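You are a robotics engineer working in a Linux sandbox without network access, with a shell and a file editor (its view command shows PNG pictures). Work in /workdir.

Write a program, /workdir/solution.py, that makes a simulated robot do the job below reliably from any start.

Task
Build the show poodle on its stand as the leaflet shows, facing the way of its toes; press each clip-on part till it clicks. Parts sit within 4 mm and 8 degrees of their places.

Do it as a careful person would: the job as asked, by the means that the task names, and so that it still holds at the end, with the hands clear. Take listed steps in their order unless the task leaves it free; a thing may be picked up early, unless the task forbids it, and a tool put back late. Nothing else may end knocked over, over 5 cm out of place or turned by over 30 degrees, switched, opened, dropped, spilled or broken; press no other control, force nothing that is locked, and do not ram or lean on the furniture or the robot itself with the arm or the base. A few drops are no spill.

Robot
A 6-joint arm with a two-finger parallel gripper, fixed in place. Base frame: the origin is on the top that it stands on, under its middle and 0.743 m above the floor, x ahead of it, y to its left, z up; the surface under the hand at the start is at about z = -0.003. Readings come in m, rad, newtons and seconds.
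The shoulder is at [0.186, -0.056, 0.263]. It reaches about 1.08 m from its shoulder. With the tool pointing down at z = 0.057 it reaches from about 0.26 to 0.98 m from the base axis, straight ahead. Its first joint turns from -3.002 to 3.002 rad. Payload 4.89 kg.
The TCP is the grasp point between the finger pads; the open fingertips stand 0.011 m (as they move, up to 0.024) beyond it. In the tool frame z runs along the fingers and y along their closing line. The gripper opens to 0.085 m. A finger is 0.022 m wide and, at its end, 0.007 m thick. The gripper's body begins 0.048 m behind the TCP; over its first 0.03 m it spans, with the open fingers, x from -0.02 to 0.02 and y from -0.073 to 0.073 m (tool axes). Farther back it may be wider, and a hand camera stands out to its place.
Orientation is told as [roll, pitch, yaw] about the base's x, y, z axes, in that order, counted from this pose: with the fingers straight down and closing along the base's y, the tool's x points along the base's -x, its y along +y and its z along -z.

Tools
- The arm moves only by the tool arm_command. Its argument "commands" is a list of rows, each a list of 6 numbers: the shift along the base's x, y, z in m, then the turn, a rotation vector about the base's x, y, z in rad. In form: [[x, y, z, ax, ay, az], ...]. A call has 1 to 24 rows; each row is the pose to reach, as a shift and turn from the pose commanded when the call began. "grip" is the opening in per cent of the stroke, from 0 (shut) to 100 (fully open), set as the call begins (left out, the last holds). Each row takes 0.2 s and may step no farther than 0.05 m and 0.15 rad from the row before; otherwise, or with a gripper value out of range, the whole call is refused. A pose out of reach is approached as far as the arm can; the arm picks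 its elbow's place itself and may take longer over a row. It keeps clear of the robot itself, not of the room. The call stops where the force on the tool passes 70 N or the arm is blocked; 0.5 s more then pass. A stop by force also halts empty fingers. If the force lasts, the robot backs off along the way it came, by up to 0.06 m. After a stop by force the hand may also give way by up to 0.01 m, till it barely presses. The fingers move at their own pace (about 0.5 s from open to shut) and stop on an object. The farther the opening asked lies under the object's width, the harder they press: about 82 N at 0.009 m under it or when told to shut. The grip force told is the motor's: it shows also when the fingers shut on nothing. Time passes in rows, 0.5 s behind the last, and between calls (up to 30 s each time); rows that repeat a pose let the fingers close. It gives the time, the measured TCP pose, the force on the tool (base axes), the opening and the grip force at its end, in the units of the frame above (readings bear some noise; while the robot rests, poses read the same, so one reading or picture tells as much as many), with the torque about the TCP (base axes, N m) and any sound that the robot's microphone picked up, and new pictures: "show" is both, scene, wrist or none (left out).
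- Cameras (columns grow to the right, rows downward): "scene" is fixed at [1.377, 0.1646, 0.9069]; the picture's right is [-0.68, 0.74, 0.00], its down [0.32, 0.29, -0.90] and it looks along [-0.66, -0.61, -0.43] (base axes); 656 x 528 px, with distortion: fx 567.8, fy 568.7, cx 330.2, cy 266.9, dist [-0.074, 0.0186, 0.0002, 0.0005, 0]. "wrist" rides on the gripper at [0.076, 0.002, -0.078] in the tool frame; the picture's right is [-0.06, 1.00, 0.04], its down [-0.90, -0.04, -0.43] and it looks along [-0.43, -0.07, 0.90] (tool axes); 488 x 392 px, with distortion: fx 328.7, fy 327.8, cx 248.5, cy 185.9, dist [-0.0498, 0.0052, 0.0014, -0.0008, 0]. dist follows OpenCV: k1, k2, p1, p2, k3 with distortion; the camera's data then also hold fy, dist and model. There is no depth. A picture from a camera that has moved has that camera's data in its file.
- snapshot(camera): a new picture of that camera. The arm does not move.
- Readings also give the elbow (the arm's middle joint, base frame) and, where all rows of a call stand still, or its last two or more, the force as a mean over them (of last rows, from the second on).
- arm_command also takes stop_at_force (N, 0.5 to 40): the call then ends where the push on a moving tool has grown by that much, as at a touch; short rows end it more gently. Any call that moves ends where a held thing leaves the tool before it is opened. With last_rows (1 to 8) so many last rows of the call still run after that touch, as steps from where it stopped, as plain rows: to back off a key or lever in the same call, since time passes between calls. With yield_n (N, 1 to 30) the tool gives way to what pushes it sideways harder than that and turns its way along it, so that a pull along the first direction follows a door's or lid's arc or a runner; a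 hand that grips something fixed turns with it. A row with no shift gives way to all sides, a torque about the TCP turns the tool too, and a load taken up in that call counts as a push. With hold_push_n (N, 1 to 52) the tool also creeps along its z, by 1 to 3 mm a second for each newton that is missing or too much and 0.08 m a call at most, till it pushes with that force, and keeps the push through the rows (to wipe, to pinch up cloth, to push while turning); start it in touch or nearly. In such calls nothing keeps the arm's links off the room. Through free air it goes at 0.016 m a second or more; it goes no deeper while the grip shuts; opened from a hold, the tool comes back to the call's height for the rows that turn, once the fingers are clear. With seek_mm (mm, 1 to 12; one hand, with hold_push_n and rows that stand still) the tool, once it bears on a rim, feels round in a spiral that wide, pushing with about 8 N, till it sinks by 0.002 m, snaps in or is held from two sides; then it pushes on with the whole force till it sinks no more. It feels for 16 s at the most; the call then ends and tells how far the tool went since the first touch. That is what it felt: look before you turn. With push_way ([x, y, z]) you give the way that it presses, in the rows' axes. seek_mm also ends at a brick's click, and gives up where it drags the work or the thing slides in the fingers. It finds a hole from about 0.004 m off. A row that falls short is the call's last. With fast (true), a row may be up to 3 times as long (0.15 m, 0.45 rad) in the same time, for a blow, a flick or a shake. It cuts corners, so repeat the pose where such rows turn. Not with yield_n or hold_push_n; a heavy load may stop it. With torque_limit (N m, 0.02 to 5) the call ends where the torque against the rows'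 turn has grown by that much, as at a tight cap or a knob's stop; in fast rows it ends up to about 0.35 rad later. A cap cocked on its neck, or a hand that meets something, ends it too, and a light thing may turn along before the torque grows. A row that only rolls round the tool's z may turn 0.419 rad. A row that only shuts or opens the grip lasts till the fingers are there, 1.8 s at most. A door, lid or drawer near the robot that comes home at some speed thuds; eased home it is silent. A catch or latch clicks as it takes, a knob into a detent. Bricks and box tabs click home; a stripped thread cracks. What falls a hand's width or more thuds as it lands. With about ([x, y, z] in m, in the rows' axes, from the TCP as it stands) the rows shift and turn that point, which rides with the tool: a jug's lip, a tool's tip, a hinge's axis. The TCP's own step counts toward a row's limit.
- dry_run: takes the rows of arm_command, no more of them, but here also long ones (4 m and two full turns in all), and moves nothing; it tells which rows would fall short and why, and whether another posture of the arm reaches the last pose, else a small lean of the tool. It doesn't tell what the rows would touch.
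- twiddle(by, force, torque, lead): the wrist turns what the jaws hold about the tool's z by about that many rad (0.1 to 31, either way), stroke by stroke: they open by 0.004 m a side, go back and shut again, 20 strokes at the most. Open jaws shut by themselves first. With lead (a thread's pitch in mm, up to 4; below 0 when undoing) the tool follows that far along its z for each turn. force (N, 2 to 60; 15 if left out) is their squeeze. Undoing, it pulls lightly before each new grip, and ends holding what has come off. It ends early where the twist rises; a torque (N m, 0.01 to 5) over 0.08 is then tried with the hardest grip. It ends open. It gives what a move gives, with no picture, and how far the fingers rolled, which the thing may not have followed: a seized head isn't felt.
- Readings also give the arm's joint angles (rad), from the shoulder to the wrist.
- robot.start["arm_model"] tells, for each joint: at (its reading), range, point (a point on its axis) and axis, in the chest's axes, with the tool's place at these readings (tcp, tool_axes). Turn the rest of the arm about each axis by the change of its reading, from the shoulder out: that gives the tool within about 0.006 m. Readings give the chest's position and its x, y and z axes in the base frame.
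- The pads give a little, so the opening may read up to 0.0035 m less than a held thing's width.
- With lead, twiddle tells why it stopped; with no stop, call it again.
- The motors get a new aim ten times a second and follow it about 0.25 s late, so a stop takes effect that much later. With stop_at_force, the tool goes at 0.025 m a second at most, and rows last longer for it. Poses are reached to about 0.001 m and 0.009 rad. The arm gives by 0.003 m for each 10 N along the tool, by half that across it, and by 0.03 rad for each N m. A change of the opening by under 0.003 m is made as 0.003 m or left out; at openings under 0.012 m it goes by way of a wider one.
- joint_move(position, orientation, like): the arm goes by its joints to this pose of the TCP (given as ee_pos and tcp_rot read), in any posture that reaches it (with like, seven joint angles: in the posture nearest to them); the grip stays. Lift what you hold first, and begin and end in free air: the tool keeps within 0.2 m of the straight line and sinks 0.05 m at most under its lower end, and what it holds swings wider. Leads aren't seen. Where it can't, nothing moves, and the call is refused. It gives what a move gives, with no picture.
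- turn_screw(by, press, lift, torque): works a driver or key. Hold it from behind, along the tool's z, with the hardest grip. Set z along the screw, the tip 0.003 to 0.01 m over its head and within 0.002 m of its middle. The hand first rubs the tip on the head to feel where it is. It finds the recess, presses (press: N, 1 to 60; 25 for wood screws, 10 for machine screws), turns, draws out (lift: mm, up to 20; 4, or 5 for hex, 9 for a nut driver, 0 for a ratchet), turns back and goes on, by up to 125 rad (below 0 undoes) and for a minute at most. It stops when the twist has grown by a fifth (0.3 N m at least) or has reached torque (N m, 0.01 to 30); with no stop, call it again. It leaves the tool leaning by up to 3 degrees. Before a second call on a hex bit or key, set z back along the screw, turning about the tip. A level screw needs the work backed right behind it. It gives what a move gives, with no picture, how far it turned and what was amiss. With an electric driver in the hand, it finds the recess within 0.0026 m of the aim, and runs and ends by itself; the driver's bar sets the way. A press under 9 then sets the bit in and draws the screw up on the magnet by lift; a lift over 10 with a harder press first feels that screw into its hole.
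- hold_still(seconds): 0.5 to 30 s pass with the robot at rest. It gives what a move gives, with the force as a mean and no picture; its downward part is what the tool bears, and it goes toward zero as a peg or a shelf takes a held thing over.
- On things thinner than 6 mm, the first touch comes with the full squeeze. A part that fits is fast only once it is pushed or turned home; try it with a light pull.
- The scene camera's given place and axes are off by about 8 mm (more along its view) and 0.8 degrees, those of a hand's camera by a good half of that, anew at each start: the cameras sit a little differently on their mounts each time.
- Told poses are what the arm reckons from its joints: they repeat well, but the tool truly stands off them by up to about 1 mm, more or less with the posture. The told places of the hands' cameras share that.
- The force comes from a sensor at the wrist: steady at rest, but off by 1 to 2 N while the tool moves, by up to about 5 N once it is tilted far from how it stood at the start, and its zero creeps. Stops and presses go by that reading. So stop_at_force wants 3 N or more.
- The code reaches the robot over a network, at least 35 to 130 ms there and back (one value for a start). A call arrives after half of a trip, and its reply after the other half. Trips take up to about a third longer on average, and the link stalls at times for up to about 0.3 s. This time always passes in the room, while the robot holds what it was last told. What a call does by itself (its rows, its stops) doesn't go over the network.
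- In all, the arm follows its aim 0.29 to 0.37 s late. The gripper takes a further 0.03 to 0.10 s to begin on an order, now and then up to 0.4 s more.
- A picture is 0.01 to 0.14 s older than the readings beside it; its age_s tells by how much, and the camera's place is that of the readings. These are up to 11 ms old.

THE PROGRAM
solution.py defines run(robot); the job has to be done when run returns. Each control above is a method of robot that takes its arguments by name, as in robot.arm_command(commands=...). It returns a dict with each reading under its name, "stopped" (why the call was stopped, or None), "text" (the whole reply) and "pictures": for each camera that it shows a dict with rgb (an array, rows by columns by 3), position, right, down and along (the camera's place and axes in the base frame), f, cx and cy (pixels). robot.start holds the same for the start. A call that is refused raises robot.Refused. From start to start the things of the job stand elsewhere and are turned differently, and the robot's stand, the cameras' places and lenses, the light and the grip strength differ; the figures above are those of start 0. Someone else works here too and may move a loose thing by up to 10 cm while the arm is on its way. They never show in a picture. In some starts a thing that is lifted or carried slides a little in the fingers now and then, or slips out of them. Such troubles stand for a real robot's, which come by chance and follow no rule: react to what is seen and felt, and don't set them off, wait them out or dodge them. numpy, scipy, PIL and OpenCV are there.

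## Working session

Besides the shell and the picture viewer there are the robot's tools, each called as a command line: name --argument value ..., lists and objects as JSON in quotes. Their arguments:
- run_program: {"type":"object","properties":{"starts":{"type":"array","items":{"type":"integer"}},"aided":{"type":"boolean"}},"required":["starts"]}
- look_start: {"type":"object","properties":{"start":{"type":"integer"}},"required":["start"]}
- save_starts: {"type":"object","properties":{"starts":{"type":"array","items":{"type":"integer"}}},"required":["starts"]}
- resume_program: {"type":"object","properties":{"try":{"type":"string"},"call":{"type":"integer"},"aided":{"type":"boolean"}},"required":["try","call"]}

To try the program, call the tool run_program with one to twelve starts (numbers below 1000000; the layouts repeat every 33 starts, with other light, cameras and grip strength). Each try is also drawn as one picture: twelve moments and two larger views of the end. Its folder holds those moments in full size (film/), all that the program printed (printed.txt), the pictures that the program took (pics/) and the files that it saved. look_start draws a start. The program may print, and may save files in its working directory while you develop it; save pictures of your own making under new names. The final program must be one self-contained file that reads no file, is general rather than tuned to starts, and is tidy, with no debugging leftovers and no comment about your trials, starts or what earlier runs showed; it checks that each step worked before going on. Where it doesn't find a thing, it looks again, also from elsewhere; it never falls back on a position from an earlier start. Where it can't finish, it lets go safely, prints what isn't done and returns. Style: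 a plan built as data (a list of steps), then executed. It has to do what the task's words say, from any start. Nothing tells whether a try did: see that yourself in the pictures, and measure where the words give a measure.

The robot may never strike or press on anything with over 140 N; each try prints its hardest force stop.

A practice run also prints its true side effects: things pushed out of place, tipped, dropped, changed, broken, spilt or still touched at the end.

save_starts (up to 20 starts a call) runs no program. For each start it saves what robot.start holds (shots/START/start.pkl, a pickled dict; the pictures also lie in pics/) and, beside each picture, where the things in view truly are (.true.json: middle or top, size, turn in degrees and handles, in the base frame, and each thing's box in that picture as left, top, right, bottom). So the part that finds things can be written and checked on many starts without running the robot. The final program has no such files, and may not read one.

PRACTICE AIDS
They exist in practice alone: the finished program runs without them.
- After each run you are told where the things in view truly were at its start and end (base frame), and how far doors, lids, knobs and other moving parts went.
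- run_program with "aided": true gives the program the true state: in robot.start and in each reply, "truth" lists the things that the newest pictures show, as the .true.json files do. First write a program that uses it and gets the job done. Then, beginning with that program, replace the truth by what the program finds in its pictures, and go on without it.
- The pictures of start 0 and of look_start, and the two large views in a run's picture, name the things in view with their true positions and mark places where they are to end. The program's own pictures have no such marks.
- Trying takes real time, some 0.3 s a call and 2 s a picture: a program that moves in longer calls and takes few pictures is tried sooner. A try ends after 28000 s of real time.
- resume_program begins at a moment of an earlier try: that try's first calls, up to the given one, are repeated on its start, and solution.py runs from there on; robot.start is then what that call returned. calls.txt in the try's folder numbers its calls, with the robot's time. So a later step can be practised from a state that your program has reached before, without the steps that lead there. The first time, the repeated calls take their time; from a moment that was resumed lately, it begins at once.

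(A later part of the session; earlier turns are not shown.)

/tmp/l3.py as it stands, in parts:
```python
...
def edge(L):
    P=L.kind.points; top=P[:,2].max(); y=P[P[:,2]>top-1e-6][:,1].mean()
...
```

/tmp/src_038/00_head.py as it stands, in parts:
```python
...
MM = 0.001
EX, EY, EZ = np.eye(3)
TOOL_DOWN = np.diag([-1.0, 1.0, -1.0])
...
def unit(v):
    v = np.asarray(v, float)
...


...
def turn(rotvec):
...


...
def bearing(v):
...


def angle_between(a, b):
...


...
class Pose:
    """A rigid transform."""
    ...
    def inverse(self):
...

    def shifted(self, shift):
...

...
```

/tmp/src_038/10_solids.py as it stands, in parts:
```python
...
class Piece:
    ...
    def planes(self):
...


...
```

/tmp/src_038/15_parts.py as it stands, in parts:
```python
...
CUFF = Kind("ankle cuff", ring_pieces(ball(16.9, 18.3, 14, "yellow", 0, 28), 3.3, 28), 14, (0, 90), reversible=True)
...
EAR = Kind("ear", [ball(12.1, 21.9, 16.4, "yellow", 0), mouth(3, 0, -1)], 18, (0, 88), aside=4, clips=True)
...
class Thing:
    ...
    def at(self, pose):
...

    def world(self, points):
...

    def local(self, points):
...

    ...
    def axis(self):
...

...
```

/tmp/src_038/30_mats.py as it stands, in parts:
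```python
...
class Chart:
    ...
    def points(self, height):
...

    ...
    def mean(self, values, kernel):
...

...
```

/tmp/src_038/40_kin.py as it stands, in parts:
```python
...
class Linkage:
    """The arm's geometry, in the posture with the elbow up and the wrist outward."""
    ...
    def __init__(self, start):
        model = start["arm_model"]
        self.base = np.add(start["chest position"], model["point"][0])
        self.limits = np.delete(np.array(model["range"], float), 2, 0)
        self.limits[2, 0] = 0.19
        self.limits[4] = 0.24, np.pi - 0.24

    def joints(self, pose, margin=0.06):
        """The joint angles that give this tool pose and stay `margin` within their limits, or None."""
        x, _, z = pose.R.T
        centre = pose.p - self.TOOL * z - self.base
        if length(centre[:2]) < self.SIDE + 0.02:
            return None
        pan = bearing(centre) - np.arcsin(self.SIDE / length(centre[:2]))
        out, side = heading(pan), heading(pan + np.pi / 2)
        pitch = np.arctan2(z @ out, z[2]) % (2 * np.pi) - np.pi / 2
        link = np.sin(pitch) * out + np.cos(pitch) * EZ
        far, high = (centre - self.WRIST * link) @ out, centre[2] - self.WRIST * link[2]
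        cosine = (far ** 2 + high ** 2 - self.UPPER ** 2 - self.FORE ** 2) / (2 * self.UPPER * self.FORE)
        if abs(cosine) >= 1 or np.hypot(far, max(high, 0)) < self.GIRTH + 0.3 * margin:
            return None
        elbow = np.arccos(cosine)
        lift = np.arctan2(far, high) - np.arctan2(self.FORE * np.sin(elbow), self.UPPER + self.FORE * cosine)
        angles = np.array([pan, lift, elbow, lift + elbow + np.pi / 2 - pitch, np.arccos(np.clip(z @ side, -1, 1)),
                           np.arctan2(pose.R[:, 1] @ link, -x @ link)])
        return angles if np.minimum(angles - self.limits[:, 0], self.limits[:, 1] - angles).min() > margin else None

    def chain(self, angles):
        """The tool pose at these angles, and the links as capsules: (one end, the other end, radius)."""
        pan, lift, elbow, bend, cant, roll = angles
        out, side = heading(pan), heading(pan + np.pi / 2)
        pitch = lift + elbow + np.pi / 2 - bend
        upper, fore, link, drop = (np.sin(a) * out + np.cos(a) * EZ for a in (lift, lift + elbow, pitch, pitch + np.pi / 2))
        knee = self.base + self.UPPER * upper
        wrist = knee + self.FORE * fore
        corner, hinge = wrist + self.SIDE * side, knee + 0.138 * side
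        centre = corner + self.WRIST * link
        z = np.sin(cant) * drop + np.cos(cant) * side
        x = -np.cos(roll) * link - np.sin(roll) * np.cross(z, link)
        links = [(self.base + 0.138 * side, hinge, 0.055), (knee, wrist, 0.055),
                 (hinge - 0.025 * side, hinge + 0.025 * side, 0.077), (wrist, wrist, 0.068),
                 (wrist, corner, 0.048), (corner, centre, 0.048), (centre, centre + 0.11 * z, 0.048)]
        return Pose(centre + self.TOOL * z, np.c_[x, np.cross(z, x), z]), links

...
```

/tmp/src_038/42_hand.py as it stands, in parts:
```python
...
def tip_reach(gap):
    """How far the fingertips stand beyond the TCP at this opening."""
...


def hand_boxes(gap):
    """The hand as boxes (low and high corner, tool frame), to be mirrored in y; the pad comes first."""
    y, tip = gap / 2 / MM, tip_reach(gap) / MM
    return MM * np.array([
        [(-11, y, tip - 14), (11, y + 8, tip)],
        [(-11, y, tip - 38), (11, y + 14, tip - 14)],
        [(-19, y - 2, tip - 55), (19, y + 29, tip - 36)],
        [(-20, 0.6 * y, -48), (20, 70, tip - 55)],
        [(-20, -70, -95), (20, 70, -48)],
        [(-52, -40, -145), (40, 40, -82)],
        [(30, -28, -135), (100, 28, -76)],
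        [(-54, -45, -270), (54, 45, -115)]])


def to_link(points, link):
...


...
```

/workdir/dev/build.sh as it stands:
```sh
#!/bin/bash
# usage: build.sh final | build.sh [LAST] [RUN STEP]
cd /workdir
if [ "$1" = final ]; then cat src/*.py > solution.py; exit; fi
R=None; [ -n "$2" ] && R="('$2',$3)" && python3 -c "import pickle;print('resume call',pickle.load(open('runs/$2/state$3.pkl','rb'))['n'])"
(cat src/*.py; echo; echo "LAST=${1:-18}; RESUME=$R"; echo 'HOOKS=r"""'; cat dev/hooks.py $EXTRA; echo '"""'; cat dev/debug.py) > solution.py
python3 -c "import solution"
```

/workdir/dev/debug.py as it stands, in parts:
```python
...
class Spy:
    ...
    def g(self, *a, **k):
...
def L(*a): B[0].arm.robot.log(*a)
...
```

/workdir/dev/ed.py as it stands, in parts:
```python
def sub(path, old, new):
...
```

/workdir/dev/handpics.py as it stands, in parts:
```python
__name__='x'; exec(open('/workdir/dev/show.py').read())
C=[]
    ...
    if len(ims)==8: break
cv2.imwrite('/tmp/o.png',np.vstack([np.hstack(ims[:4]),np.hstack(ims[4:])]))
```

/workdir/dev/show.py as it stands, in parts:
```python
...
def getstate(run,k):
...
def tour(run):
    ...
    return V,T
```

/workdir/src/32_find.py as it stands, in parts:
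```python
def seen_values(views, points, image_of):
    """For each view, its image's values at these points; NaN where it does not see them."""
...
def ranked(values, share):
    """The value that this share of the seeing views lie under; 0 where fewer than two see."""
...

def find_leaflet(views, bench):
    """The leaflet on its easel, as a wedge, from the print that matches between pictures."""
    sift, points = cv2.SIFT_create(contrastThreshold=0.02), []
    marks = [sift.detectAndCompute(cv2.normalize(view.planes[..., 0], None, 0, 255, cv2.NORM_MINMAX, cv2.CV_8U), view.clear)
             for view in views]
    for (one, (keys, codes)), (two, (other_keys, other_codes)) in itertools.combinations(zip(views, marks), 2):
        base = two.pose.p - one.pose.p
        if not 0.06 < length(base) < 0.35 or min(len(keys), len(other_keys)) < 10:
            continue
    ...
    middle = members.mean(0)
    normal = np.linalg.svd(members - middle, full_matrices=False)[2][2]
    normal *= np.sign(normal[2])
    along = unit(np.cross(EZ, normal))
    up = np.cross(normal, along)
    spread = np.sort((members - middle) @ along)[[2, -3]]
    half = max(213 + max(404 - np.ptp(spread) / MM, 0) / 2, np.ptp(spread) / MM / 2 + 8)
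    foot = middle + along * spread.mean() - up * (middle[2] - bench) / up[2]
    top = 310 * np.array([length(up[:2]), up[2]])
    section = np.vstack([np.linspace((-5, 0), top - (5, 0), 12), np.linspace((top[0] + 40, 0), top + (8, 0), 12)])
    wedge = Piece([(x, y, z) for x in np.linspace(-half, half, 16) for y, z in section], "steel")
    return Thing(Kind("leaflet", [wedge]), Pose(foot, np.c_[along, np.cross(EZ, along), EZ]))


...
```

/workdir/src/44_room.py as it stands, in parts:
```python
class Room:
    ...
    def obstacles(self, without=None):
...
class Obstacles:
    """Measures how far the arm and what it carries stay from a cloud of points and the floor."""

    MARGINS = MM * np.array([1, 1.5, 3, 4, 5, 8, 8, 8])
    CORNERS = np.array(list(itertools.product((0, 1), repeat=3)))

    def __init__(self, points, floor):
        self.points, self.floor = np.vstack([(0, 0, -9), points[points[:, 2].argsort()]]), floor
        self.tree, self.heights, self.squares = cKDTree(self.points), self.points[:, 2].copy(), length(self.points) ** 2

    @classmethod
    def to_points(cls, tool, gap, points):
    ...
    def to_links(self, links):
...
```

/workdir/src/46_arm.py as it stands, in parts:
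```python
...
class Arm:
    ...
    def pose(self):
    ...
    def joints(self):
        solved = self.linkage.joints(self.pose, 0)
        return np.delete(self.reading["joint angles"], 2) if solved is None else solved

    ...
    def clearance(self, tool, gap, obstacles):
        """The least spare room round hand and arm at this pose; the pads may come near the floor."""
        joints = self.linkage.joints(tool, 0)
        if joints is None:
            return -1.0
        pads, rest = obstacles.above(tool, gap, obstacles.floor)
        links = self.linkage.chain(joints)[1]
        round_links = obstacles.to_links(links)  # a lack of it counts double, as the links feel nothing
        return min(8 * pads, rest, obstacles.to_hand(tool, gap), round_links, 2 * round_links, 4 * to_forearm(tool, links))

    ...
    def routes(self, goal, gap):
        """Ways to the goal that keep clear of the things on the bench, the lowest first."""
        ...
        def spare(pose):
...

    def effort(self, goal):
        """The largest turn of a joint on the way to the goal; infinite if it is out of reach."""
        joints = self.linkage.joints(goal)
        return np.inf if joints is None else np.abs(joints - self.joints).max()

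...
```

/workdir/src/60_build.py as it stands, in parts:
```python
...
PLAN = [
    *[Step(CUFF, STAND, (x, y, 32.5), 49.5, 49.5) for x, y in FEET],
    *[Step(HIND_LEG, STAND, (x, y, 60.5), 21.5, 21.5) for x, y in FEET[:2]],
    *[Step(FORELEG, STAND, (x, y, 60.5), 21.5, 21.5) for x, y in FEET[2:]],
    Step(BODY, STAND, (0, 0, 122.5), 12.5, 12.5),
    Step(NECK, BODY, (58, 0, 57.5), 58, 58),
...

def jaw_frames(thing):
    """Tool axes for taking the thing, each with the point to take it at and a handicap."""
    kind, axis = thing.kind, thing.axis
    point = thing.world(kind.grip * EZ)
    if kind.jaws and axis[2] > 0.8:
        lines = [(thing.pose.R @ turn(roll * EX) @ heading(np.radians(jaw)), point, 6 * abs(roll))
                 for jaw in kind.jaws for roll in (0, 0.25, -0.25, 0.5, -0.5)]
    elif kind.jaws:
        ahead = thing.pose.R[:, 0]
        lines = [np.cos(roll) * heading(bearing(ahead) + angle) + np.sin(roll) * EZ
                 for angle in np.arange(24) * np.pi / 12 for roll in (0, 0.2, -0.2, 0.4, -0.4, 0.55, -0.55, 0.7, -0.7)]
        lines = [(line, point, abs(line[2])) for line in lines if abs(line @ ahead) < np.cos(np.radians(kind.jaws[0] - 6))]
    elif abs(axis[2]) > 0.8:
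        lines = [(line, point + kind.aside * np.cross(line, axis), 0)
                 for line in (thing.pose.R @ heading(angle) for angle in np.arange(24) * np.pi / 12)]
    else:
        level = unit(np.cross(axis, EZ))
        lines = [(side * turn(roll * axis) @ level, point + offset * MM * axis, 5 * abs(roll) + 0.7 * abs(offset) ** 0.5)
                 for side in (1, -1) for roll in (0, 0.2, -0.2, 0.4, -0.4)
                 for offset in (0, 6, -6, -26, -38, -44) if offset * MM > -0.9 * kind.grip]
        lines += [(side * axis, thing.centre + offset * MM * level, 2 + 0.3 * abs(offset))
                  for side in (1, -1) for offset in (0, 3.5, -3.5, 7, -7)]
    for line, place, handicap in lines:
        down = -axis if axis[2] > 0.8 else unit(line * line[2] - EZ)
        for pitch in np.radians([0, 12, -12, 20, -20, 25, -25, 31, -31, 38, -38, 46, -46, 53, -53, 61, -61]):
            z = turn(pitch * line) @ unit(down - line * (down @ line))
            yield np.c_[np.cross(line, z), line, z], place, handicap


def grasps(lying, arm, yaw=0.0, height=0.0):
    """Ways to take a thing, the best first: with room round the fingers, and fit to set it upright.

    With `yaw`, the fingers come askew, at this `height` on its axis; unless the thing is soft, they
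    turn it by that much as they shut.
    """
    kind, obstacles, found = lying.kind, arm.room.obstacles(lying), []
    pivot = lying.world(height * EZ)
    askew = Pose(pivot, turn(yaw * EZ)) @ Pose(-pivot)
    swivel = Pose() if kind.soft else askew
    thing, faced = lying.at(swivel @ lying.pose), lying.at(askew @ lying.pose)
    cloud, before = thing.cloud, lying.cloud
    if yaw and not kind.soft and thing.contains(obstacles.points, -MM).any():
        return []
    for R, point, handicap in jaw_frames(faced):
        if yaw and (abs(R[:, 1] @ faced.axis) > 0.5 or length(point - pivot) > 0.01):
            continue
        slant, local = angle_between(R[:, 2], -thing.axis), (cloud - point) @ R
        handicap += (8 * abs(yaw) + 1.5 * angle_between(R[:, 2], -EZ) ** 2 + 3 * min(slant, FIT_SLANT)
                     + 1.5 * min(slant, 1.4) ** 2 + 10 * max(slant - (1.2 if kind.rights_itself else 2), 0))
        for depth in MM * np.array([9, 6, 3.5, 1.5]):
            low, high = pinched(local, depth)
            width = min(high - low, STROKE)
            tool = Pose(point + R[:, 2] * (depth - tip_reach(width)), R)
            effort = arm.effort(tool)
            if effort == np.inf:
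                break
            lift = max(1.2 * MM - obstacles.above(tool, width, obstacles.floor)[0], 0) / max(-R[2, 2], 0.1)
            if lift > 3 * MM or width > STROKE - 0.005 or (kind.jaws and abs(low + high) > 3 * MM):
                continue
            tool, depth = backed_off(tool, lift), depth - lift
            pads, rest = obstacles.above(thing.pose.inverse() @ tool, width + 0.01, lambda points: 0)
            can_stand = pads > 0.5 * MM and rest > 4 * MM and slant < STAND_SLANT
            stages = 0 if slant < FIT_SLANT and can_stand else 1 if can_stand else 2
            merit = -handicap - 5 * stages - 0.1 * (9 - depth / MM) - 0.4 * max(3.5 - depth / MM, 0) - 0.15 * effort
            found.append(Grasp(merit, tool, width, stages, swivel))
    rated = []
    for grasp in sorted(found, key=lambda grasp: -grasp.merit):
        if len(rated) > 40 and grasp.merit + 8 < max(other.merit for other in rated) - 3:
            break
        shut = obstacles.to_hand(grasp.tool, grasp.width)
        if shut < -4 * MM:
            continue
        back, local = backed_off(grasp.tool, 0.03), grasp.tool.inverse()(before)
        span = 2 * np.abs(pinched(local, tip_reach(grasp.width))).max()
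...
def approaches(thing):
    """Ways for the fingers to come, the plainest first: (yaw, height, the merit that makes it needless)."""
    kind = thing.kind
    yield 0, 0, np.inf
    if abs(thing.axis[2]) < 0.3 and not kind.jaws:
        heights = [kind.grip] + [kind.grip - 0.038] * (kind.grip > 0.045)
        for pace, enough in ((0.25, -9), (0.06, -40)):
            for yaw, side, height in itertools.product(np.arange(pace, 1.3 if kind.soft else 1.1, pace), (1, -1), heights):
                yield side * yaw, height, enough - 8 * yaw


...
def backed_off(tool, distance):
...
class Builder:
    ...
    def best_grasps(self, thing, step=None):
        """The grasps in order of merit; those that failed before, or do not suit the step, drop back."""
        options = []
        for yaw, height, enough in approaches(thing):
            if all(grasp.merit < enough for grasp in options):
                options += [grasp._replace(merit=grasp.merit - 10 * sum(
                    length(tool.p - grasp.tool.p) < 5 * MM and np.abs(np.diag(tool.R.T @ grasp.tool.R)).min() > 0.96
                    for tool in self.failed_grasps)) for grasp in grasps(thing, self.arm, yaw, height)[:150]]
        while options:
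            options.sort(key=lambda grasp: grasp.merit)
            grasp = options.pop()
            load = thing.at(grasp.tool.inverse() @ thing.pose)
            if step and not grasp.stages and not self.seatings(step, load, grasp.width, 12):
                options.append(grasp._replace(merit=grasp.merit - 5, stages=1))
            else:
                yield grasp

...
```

```bash
cd /workdir && python3 - <<'E'
exec(open('/workdir/dev/ed.py').read())
sub('src/40_kin.py','''column

''','''column
    SLACK = 0.155  # the elbow stays this much farther from straight, unless the fingers need the reach

''')
sub('src/40_kin.py','''        self.limits[2, 0] = 0.19
''','')
sub('src/40_kin.py','def joints(self, pose, margin=0.06):','def joints(self, pose, margin=0.06, slack=SLACK):')
sub('src/40_kin.py','''        return angles if np.minimum(angles - self.limits[:, 0], self.limits[:, 1] - angles).min() > margin else None
''','''        spare = np.r_[angles - self.limits[:, 0], self.limits[:, 1] - angles, elbow - slack - self.limits[2, 0]]
        return angles if spare.min() > margin else None
''')
sub('src/46_arm.py','solved = self.linkage.joints(self.pose, 0)','solved = self.linkage.joints(self.pose, 0, 0)')
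sub('src/46_arm.py','joints = self.linkage.joints(tool, 0)','joints = self.linkage.joints(tool, 0, 0)')
sub('src/46_arm.py','def effort(self, goal):','def effort(self, goal, slack=Linkage.SLACK):')
sub('src/46_arm.py','joints = self.linkage.joints(goal)','joints = self.linkage.joints(goal, slack=slack)')
sub('src/60_build.py','for depth in MM * np.array([9, 6, 3.5, 1.5]):','for depth in MM * np.array([9, 6, 3.5, 1.5] + [-1] * kind.soft):')
sub('src/60_build.py','''            effort = arm.effort(tool)
            if effort == np.inf:
                break
''','''            effort = arm.effort(tool, slack=0)
            if effort == np.inf:
                continue
''')
sub('src/60_build.py','''            merit = -handicap - 5 * stages - 0.1 * (9 - depth / MM) - 0.4 * max(3.5 - depth / MM, 0) - 0.15 * effort
''','''            merit = -handicap - 5 * stages - 0.1 * (9 - depth / MM) - 0.4 * max(3.5 - depth / MM, 0) - 0.15 * effort
            merit -= 10 * (depth + lift < 0)
''')
E
dev/build.sh final; cat dev/load.py | head -8; cat > /tmp/a.py <<'E'
__name__='x'; exec(open('/workdir/dev/show.py').read())
b=getstate('039_start3010','end'); arm=b.arm
t0=[t for t in b.room.loose if t.kind is CUFF][0]
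for yaw in np.arange(0,15,3):
  for far in (0,0.002):
    P=t0.pose; t0.pose=(P@Pose(R=turn(np.radians(yaw)*EZ))).shifted(far*unit(P.p)); t1=time.time()
    G=list(itertools.islice(b.best_grasps(t0,PLAN[3]),2))
    print(yaw,far,'%.1fs'%(time.time()-t1),[(round(g.merit,1),(g.tool.inverse()(t0.centre)*1e3).round(1),arm.linkage.joints(g.tool,0,0)[[2,5]].round(2),next(arm.routes(g.ready,g.opening),None) is not None) for g in G]); t0.pose=P
E
python3 /tmp/a.py
cat > dev/leafends.py <<'E'
__name__='x'; exec(open('/workdir/dev/show.py').read())
rows=[]
for run in sys.argv[1:]:
    b=getstate(run,0); V,T=tour(run); V[0].camera.correction=b.arm.camera.correction; L=find_leaflet(V,b.room.bench); half=L.kind.points[:,0].max()
    top=L.kind.points[11]; up=unit((top+[0,.005,0])*[0,1,1])
    xs=np.r_[np.arange(-.24,-.17,.0005),np.arange(.17,.24,.0005)]; ss=np.arange(.33,-.01,-.002)
    P=L.world(xs[None,:,None]*EX+ss[:,None,None]*up)
    vs=[v for v in V if L.local(v.pose.p)@np.cross(EX,up)>0.15]
    im=ranked(seen_values(vs,P,lambda v:v.planes[...,0]/np.percentile(v.planes[...,0],90)),.5); im=cv2.cvtColor((im.clip(0,1.05)**2*230).astype(np.uint8),cv2.COLOR_GRAY2BGR)
    for x in (-half,half): im[::4,np.abs(xs-x).argmin()]=(0,0,255)
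    for x in (-.2,.2): im[:12,np.abs(xs-x).argmin()]=(255,0,0)
    cv2.putText(im,'%s %.0f'%(run[9:],half*1e3),(100,14),0,.45,(0,0,255)); rows.append(im)
rows+=[rows[0]*0]*(-len(rows)%5)
cv2.imwrite('/tmp/o.png',np.vstack([np.hstack(rows[i:i+5]) for i in range(0,len(rows),5)]))
E
python3 dev/leafends.py $(cd runs; ls -d 035_* 037_*)
```

```text
import sys,pickle,json,glob,time,os;sys.path.insert(0,'/workdir/dev')
for f in sorted(glob.glob('/workdir/src/*.py')): exec(compile(open(f).read(),f,'exec'))
exec(open('/workdir/dev/draw.py').read())
np.set_printoptions(precision=2,suppress=True,linewidth=170)
0 0 1.5s []
0 0.002 0.1s []
3 0 0.1s []
3 0.002 0.1s []
6 0 0.1s []
6 0.002 0.1s []
9 0 0.1s []
9 0.002 0.1s []
12 0 0.1s []
12 0.002 0.1s []
```

View /tmp/o.png

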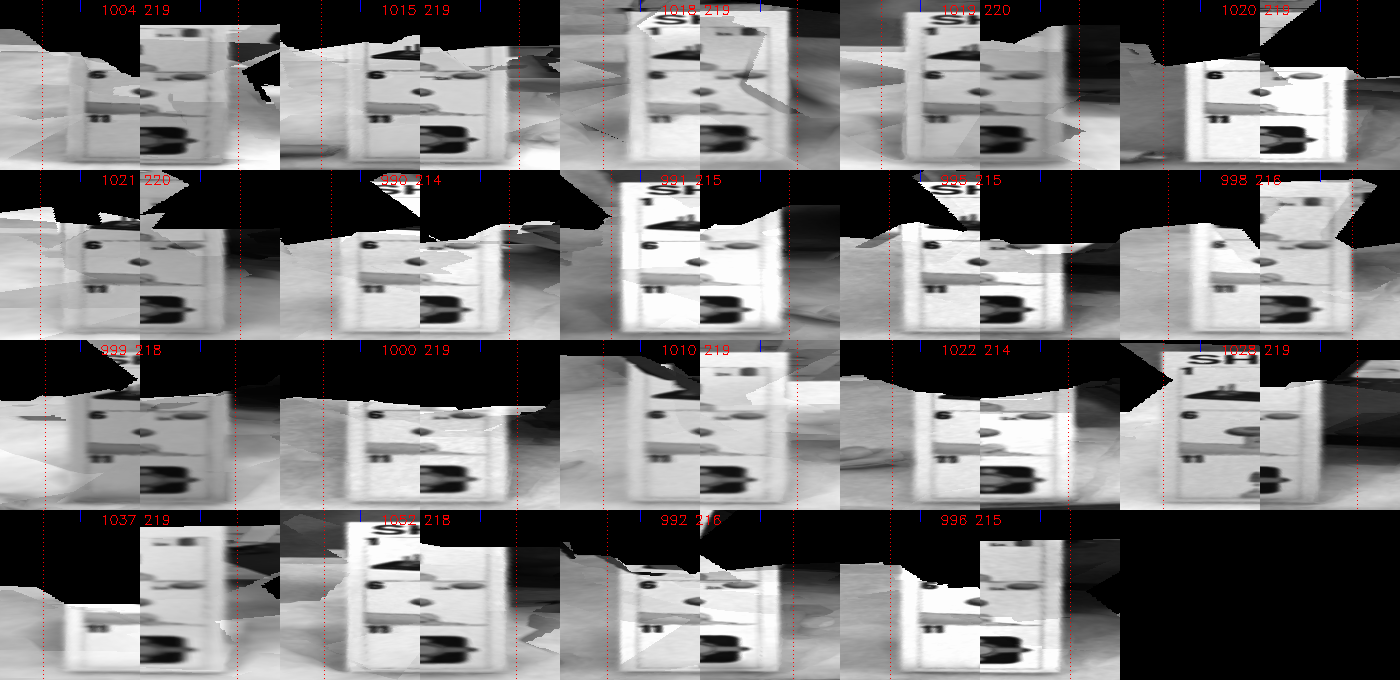

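```bash
cd /workdir && python3 - <<'E'
exec(open('/workdir/dev/ed.py').read())
sub('src/32_find.py','''    top = 310 * np.array''','''    end = panel_end([view for view in views if (view.pose.p - foot) @ normal > 0.15], foot, along, up)
    if end:
        foot, half = foot + (end - 191 * MM) * along, 212
    top = 310 * np.array''')
sub('src/32_find.py','''def find_leaflet(''','''def panel_end(views, foot, along, up):
    """How far along the leaflet the dark panel in its lower corner ends, or None if that does not show."""
    reaches = np.arange(165, 220) * MM
    strip = foot + reaches[:, None] * along + np.arange(30, 76, 3)[:, None, None] * MM * up
    light = ranked(seen_values(views, strip, lambda view: view.planes[..., 0]), 0.5) if views else np.zeros((1, 5))
    level = np.log(light.mean(0) + 5)
    rise = level[4:] - level[:-4]
    return reaches[rise.argmax() + 2] if light.all() and rise.max() > 0.3 else None


def find_leaflet(''')
E
python3 dev/leafends.py $(cd runs; ls -d 035_* 037_*); cat > /tmp/b.py <<'E'
__name__='x'; exec(open('/workdir/dev/show.py').read())
b=getstate('039_start3010','end'); arm=b.arm
t=[t for t in b.room.loose if t.kind is CUFF][0]; print(t.centre*1e3); obst=b.room.obstacles(t)
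for R,point,h in jaw_frames(t):
  for d in (1.5,-1,-3.5):
    tool=Pose(point+R[:,2]*(d*MM-tip_reach(.035)),R)
    j=arm.linkage.joints(tool,0,0)
    if j is not None:
        links=arm.linkage.chain(j)[1]
        print(d,'tilt %.0f'%np.degrees(angle_between(R[:,2],-EZ)),'az %.0f'%np.degrees(bearing(R[:,2])),j.round(2),'eff',round(arm.effort(tool,0),2),'cl %.1f'%(1e3*arm.clearance(tool,.045,obst)),'links %.1f'%(1e3*obst.to_links(links)),[round(1e3*to_link(obst.points,l)) for l in links],arm.effort(backed_off(tool,.028)))
E
python3 /tmp/b.py
```

```text
[ 627.23 -920.21    8.14]
-1 tilt 55 az -60 [-1.17  1.74  0.12  2.82  1.47 -0.06] eff 1.59 cl -103.1 links -51.5 [53, -46, 27, 5, 7, 17, 47] 1.384671826571649
-3.5 tilt 55 az -60 [-1.17  1.71  0.19  2.86  1.47 -0.06] eff 1.55 cl -87.1 links -43.5 [58, -38, 35, 5, 9, 19, 48] 1.3730725904927397
-3.5 tilt 63 az -60 [-1.17  1.8   0.11  3.    1.46 -0.04] eff 1.65 cl -119.6 links -59.8 [44, -54, 13, -18, -29, -11, 32] 1.4336348337960783
-3.5 tilt 55 az -45 [-1.23  1.75  0.09  2.76  1.21 -0.26] eff inf cl -115.3 links -57.6 [36, -52, 3, 8, 9, 12, 38] 1.3865164287322977
-3.5 tilt 55 az -45 [-1.23  1.75  0.09  2.76  1.21  2.88] eff inf cl -115.3 links -57.6 [36, -52, 3, 8, 9, 12, 38] 1.7568826514000468
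```

View /tmp/o.png

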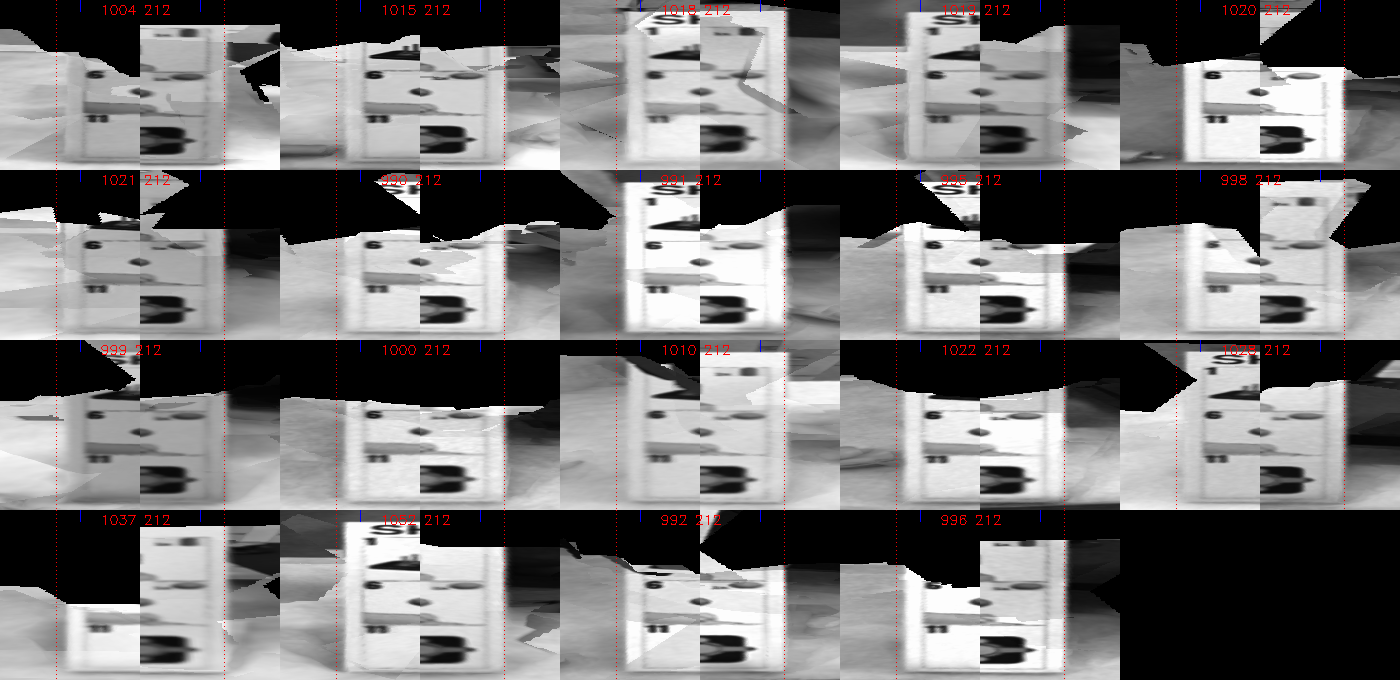

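```bash
cd /workdir && sed -i 's/(end - 191 \* MM)/(end - 189 * MM)/' src/32_find.py && cat >> /tmp/b.py <<'E'
c = np.array([0.627, -0.919, 0.0088]); out = bearing(c - arm.linkage.base)
R = turn(out * EZ) @ turn(-0.9 * EY) @ TOOL_DOWN @ turn((np.pi - 0.04) * EZ)
tool = Pose(c - R @ (0.004, 0, tip_reach(.035) - 0.002), R); j=arm.linkage.joints(tool,0,0); print(j)
links=arm.linkage.chain(arm.linkage.joints(backed_off(tool,.001),0,0))[1]
for th in b.room.things+[b.room.leaflet]:
    d=[round(1e3*to_link(th.cloud,l)) for l in links]
    if min(d)<25: print(th.kind.name,d)
print([ (b.room.leaflet.local(l[0])*1e3).round() for l in links],b.room.leaflet.kind.points.max(0))
E
python3 /tmp/b.py | tail -5; python3 -c "
import cv2;im=cv2.imread('runs/045_start3010/film.png');cv2.imwrite('/tmp/o.png',im[400:])"
```

```text
[-1.17  1.74  0.09  2.72  1.45  3.  ]
foreleg [335, 63, 311, 50, 22, 28, 89]
foreleg [371, 30, 345, 17, 20, 52, 83]
leaflet [55, -42, 30, 12, 32, 112, 181]
[array([521.,  77., 269.]), array([ 79.,  99., 206.]), array([109., -10., 206.]), array([-284.,   -1.,   98.]), array([-284.,   -1.,   98.]), array([-248., -130.,   98.]), array([-309., -146.,  176.])] [0.22 0.19 0.27]
```

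View /tmp/o.png

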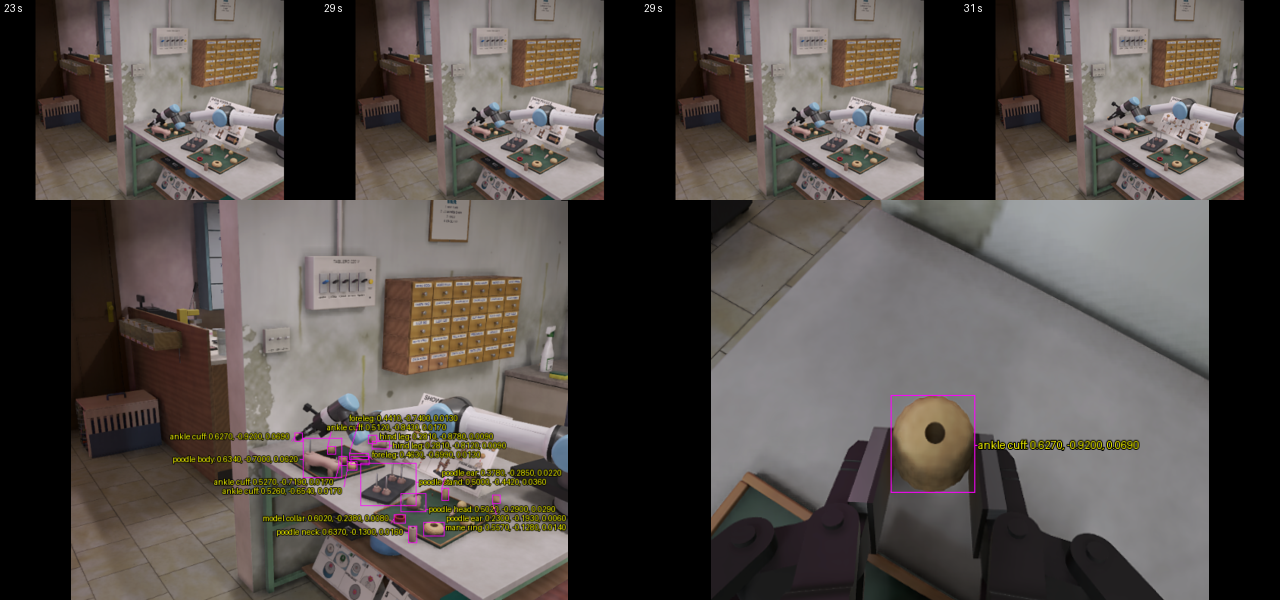

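```bash
cd /workdir && grep -h "leant" runs/*/trace.txt | sed 's/.*gap//' | sort | uniq -c | head; ls runs/045_start3010/film; python3 -c "
import cv2,glob,numpy as np
F=sorted(glob.glob('runs/045_start3010/film/*'));ims=[]
for f in (F[-6],F[-3]):
    im=cv2.imread(f);h,w=im.shape[:2];ims.append(cv2.resize(im[int(.42*h):int(.82*h),int(.42*w):],None,fx=760/(.58*w),fy=760/(.58*w),interpolation=cv2.INTER_CUBIC))
cv2.imwrite('/tmp/o.png',np.hstack(ims))"
```

```text
      1  0.0/63 {'the upper arm leant on something, up to 26 N': '', 'hardest press of base, trunk or arm so far': '47 N'}
      1  0.0/66 {'the upper arm leant on something, up to 24 N': '', 'hardest press of base, trunk or arm so far': '47 N'}
      1  0.0/71 {'the upper arm leant on something, up to 12 N': ''}
      1  0.0/72 {'the upper arm leant on something, up to 42 N': '', 'hardest press of base, trunk or arm so far': '42 N'}
      1  0.0/72 {'the upper arm leant on something, up to 46 N': '', 'hardest press of base, trunk or arm so far': '47 N'}
      1  15.6/0 {'the upper arm leant on something, up to 4 N': ''}
      1  18.7/59 {'the forearm leant on something, up to 35 N': '', 'hardest press of base, trunk or arm so far': '35 N'}
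      1  30.8/0 {'stopped': 'stopped in row 6: the arm was blocked (upper arm on something outside); the commanded pose is now the measured one', 'the upper arm leant on something, up to 77 N': '', 'hardest press of base, trunk or arm so far': '75 N', 'stops so far': 1}
      1  32.8/0 {'the forearm leant on something, up to 32 N': '', 'hardest press of base, trunk or arm so far': '35 N'}
      1  32.8/0 {'the forearm leant on something, up to 35 N': '', 'hardest press of base, trunk or arm so far': '35 N'}
00_0s.png
01_7s.png
02_7s.png
03_12s.png
04_12s.png
05_17s.png
06_17s.png
07_23s.png
08_23s.png
09_29s.png
10_29s.png
11_31s.png
```

View /tmp/o.png

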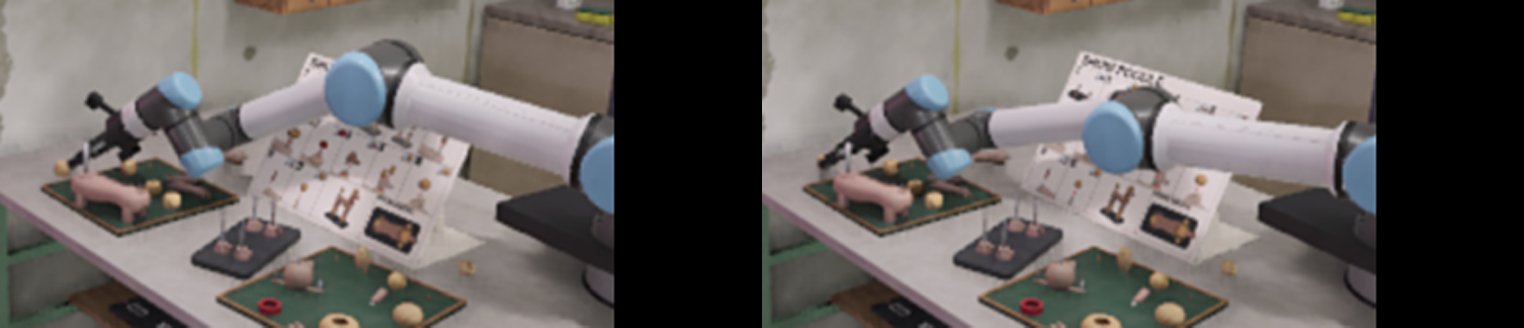

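```bash
cd /workdir && python3 - <<'E'
exec(open('/workdir/dev/ed.py').read())
sub('src/60_build.py','np.array([9, 6, 3.5, 1.5] + [-1] * kind.soft)','np.array([9, 6, 3.5, 1.5])')
sub('src/60_build.py','''            merit -= 10 * (depth + lift < 0)
''','')
sub('src/60_build.py','def jaw_frames(thing):','def jaw_frames(thing, aside):')
sub('src/60_build.py','point + kind.aside * np.cross(line, axis), 0)','point + (kind.aside + aside) * np.cross(line, axis), aside / MM)')
sub('src/60_build.py','def grasps(lying, arm, yaw=0.0, height=0.0):','def grasps(lying, arm, yaw=0.0, height=0.0, aside=0.0):')
sub('src/60_build.py','''    turn it by that much as they shut.
''','''    turn it by that much as they shut. With `aside`, they take an upright thing nearer the pads' edge.
''')
sub('src/60_build.py','in jaw_frames(faced):','in jaw_frames(faced, aside):')
sub('src/60_build.py','''(yaw, height, the merit that makes it needless)."""
    kind = thing.kind
    yield 0, 0, np.inf
''','''(the merit that makes it needless, yaw, height, aside)."""
    kind = thing.kind
    yield np.inf, 0, 0, 0
    if thing.axis[2] > 0.8 and kind.soft and not kind.aside:
        for yaw in np.radians([0, 3, -3, 6, -6]):
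            yield -40, yaw, kind.grip, 6 * MM
''')
sub('src/60_build.py','yield side * yaw, height, enough - 8 * yaw','yield enough - 8 * yaw, side * yaw, height, 0')
sub('src/60_build.py','for yaw, height, enough in approaches(thing):','for enough, *approach in approaches(thing):')
sub('src/60_build.py','grasps(thing, self.arm, yaw, height)[:150]','grasps(thing, self.arm, *approach)[:150]')
sub('src/42_hand.py','''        [(-52, -40, -145), (40, 40, -82)],
        [(30, -28, -135), (100, 28, -76)],
        [(-54, -45, -270), (54, 45, -115)]])''','''        [(-31, -39, -270), (31, 39, -82)],
        [(-52, -23, -270), (40, 23, -82)],
        [(30, -28, -135), (100, 28, -76)]])''')
sub('src/44_room.py','[1, 1.5, 3, 4, 5, 8, 8, 8]','[1, 1.5, 3, 4, 5, 7, 7, 8]')
sub('src/40_kin.py','(centre, centre + 0.11 * z, 0.048)','(centre, centre + 0.11 * z, 0.041)')
E
cat > /tmp/a.py <<'E'
__name__='x'; exec(open('/workdir/dev/show.py').read())
def state(run):
    b=getstate(run,'end'); V,T=tour(run); V[0].camera.correction=b.arm.camera.correction; b.room.leaflet=find_leaflet(V,b.room.bench); return b
b=state('039_start3010'); arm=b.arm; L=b.room.leaflet
t0=[t for t in b.room.loose if t.kind is CUFF][0]
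for sh in (.035,.04,.044):
    b.room.leaflet=L.at(L.pose.shifted(sh*L.pose.R[:,1])); t1=time.time()
    G=list(itertools.islice(b.best_grasps(t0,PLAN[3]),3))
    print(sh,'%.1fs'%(time.time()-t1),[(round(float(g.merit),1),(g.tool.inverse()(t0.centre)*1e3).round(1).tolist(),arm.linkage.joints(g.tool,0,0)[[2,5]].round(2).tolist(),next(arm.routes(g.ready,g.opening),None) is not None) for g in G])
b=state('037_start1010'); arm=b.arm; LR=b.room.leaflet.pose.R
t=[t for t in b.room.loose if t.kind is EAR][0]; t1=time.time()
plate=np.array([(x,-.215,z) for x in np.arange(-.12,.151,.003) for z in np.linspace(.067,.1,8)]+[(.15,y,z) for y in np.arange(-.215,0,.003) for z in np.linspace(.067,.1,8)])
G=list(itertools.islice(b.best_grasps(t,PLAN[13]),60)); print(len(G),time.time()-t1); ob=b.room.obstacles(t)
for k,g in enumerate(G):
    p=ob.to_points(g.tool,g.opening,plate)
    if k<3 or p>-0.012: print(k,'m%.1f'%g.merit,g.stages,LR.T@g.tool.R[:,2],LR.T@g.tool.R[:,1],'o%.0f cl %.1f plate %.1f'%(g.opening*1e3,1e3*arm.clearance(g.tool,g.opening,ob),1e3*p))
E
python3 /tmp/a.py | head -30
```

```text
0.035 2.2s []
0.04 0.8s []
0.044 0.8s []
7 15.014928579330444
0 m-34.3 2 [-0.31  0.82 -0.48] [0.93 0.36 0.  ] o51 cl -1.7 plate -16.3
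1 m-35.0 2 [-0.31  0.82 -0.48] [0.93 0.36 0.  ] o51 cl -1.7 plate -17.0
2 m-35.3 2 [-0.31  0.82 -0.48] [0.93 0.36 0.  ] o51 cl -1.7 plate -16.0
```

```bash
cd /workdir && ls && ls runs | tail -20 && ls /tmp/src_038 && diff -r /tmp/src_038 src | head -200
```

```text
dev
pics
runs
shots
solution.py
src
start0
037_start1052
037_start992
037_start996
038_start3003
038_start3004
038_start3005
038_start3006
038_start3007
038_start3008
038_start3009
038_start3010
038_start3011
038_start3012
038_start3013
038_start3014
039_start3010
044_start1010
045_start3010
x1
x30
00_head.py
10_solids.py
15_parts.py
20_vision.py
30_mats.py
32_find.py
40_kin.py
42_hand.py
44_room.py
46_arm.py
50_survey.py
60_build.py
diff -r /tmp/src_038/32_find.py src/32_find.py
73a74,83
> def panel_end(views, foot, along, up):
>     """How far along the leaflet the dark panel in its lower corner ends, or None if that does not show."""
>     reaches = np.arange(165, 220) * MM
>     strip = foot + reaches[:, None] * along + np.arange(30, 76, 3)[:, None, None] * MM * up
>     light = ranked(seen_values(views, strip, lambda view: view.planes[..., 0]), 0.5) if views else np.zeros((1, 5))
>     level = np.log(light.mean(0) + 5)
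>     rise = level[4:] - level[:-4]
>     return reaches[rise.argmax() + 2] if light.all() and rise.max() > 0.3 else None
> 
> 
106a117,119
>     end = panel_end([view for view in views if (view.pose.p - foot) @ normal > 0.15], foot, along, up)
>     if end:
>         foot, half = foot + (end - 189 * MM) * along, 212
diff -r /tmp/src_038/40_kin.py src/40_kin.py
7a8
>     SLACK = 0.155  # the elbow stays this much farther from straight, unless the fingers need the reach
13d13
<         self.limits[2, 0] = 0.19
16c16
<     def joints(self, pose, margin=0.06):
---
>     def joints(self, pose, margin=0.06, slack=SLACK):
34c34,35
<         return angles if np.minimum(angles - self.limits[:, 0], self.limits[:, 1] - angles).min() > margin else None
---
>         spare = np.r_[angles - self.limits[:, 0], self.limits[:, 1] - angles, elbow - slack - self.limits[2, 0]]
>         return angles if spare.min() > margin else None
50c51
<                  (wrist, corner, 0.048), (corner, centre, 0.048), (centre, centre + 0.11 * z, 0.048)]
---
>                  (wrist, corner, 0.048), (corner, centre, 0.048), (centre, centre + 0.11 * z, 0.041)]
diff -r /tmp/src_038/42_hand.py src/42_hand.py
18,20c18,20
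<         [(-52, -40, -145), (40, 40, -82)],
<         [(30, -28, -135), (100, 28, -76)],
<         [(-54, -45, -270), (54, 45, -115)]])
---
>         [(-31, -39, -270), (31, 39, -82)],
>         [(-52, -23, -270), (40, 23, -82)],
>         [(30, -28, -135), (100, 28, -76)]])
diff -r /tmp/src_038/44_room.py src/44_room.py
95c95
<     MARGINS = MM * np.array([1, 1.5, 3, 4, 5, 8, 8, 8])
---
>     MARGINS = MM * np.array([1, 1.5, 3, 4, 5, 7, 7, 8])
diff -r /tmp/src_038/46_arm.py src/46_arm.py
37c37
<         solved = self.linkage.joints(self.pose, 0)
---
>         solved = self.linkage.joints(self.pose, 0, 0)
132c132
<         joints = self.linkage.joints(tool, 0)
---
>         joints = self.linkage.joints(tool, 0, 0)
212c212
<     def effort(self, goal):
---
>     def effort(self, goal, slack=Linkage.SLACK):
214c214
<         joints = self.linkage.joints(goal)
---
>         joints = self.linkage.joints(goal, slack=slack)
diff -r /tmp/src_038/60_build.py src/60_build.py
31c31
< def jaw_frames(thing):
---
> def jaw_frames(thing, aside):
44c44
<         lines = [(line, point + kind.aside * np.cross(line, axis), 0)
---
>         lines = [(line, point + (kind.aside + aside) * np.cross(line, axis), aside / MM)
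60c60
< def grasps(lying, arm, yaw=0.0, height=0.0):
---
> def grasps(lying, arm, yaw=0.0, height=0.0, aside=0.0):
64c64
<     turn it by that much as they shut.
---
>     turn it by that much as they shut. With `aside`, they take an upright thing nearer the pads' edge.
74c74
<     for R, point, handicap in jaw_frames(faced):
---
>     for R, point, handicap in jaw_frames(faced, aside):
84c84
<             effort = arm.effort(tool)
---
>             effort = arm.effort(tool, slack=0)
86c86
<                 break
---
>                 continue
116c116
<     """Ways for the fingers to come, the plainest first: (yaw, height, the merit that makes it needless)."""
---
>     """Ways for the fingers to come, the plainest first: (the merit that makes it needless, yaw, height, aside)."""
118c118,121
<     yield 0, 0, np.inf
---
>     yield np.inf, 0, 0, 0
>     if thing.axis[2] > 0.8 and kind.soft and not kind.aside:
>         for yaw in np.radians([0, 3, -3, 6, -6]):
>             yield -40, yaw, kind.grip, 6 * MM
123c126
<                 yield side * yaw, height, enough - 8 * yaw
---
>                 yield enough - 8 * yaw, side * yaw, height, 0
255c258
<         for yaw, height, enough in approaches(thing):
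---
>         for enough, *approach in approaches(thing):
259c262
<                     for tool in self.failed_grasps)) for grasp in grasps(thing, self.arm, yaw, height)[:150]]
---
>                     for tool in self.failed_grasps)) for grasp in grasps(thing, self.arm, *approach)[:150]]
```

```bash
cd /workdir && mkdir -p /tmp/src_exp && cp src/* /tmp/src_exp/ && mkdir -p dev/src_exp && cp src/* dev/src_exp/ && cp /tmp/src_038/* src/ && dev/build.sh final && diff solution.py runs/038_start3003/solution.py && echo same && wc -l solution.py
```

```text
same
2161 solution.py
```

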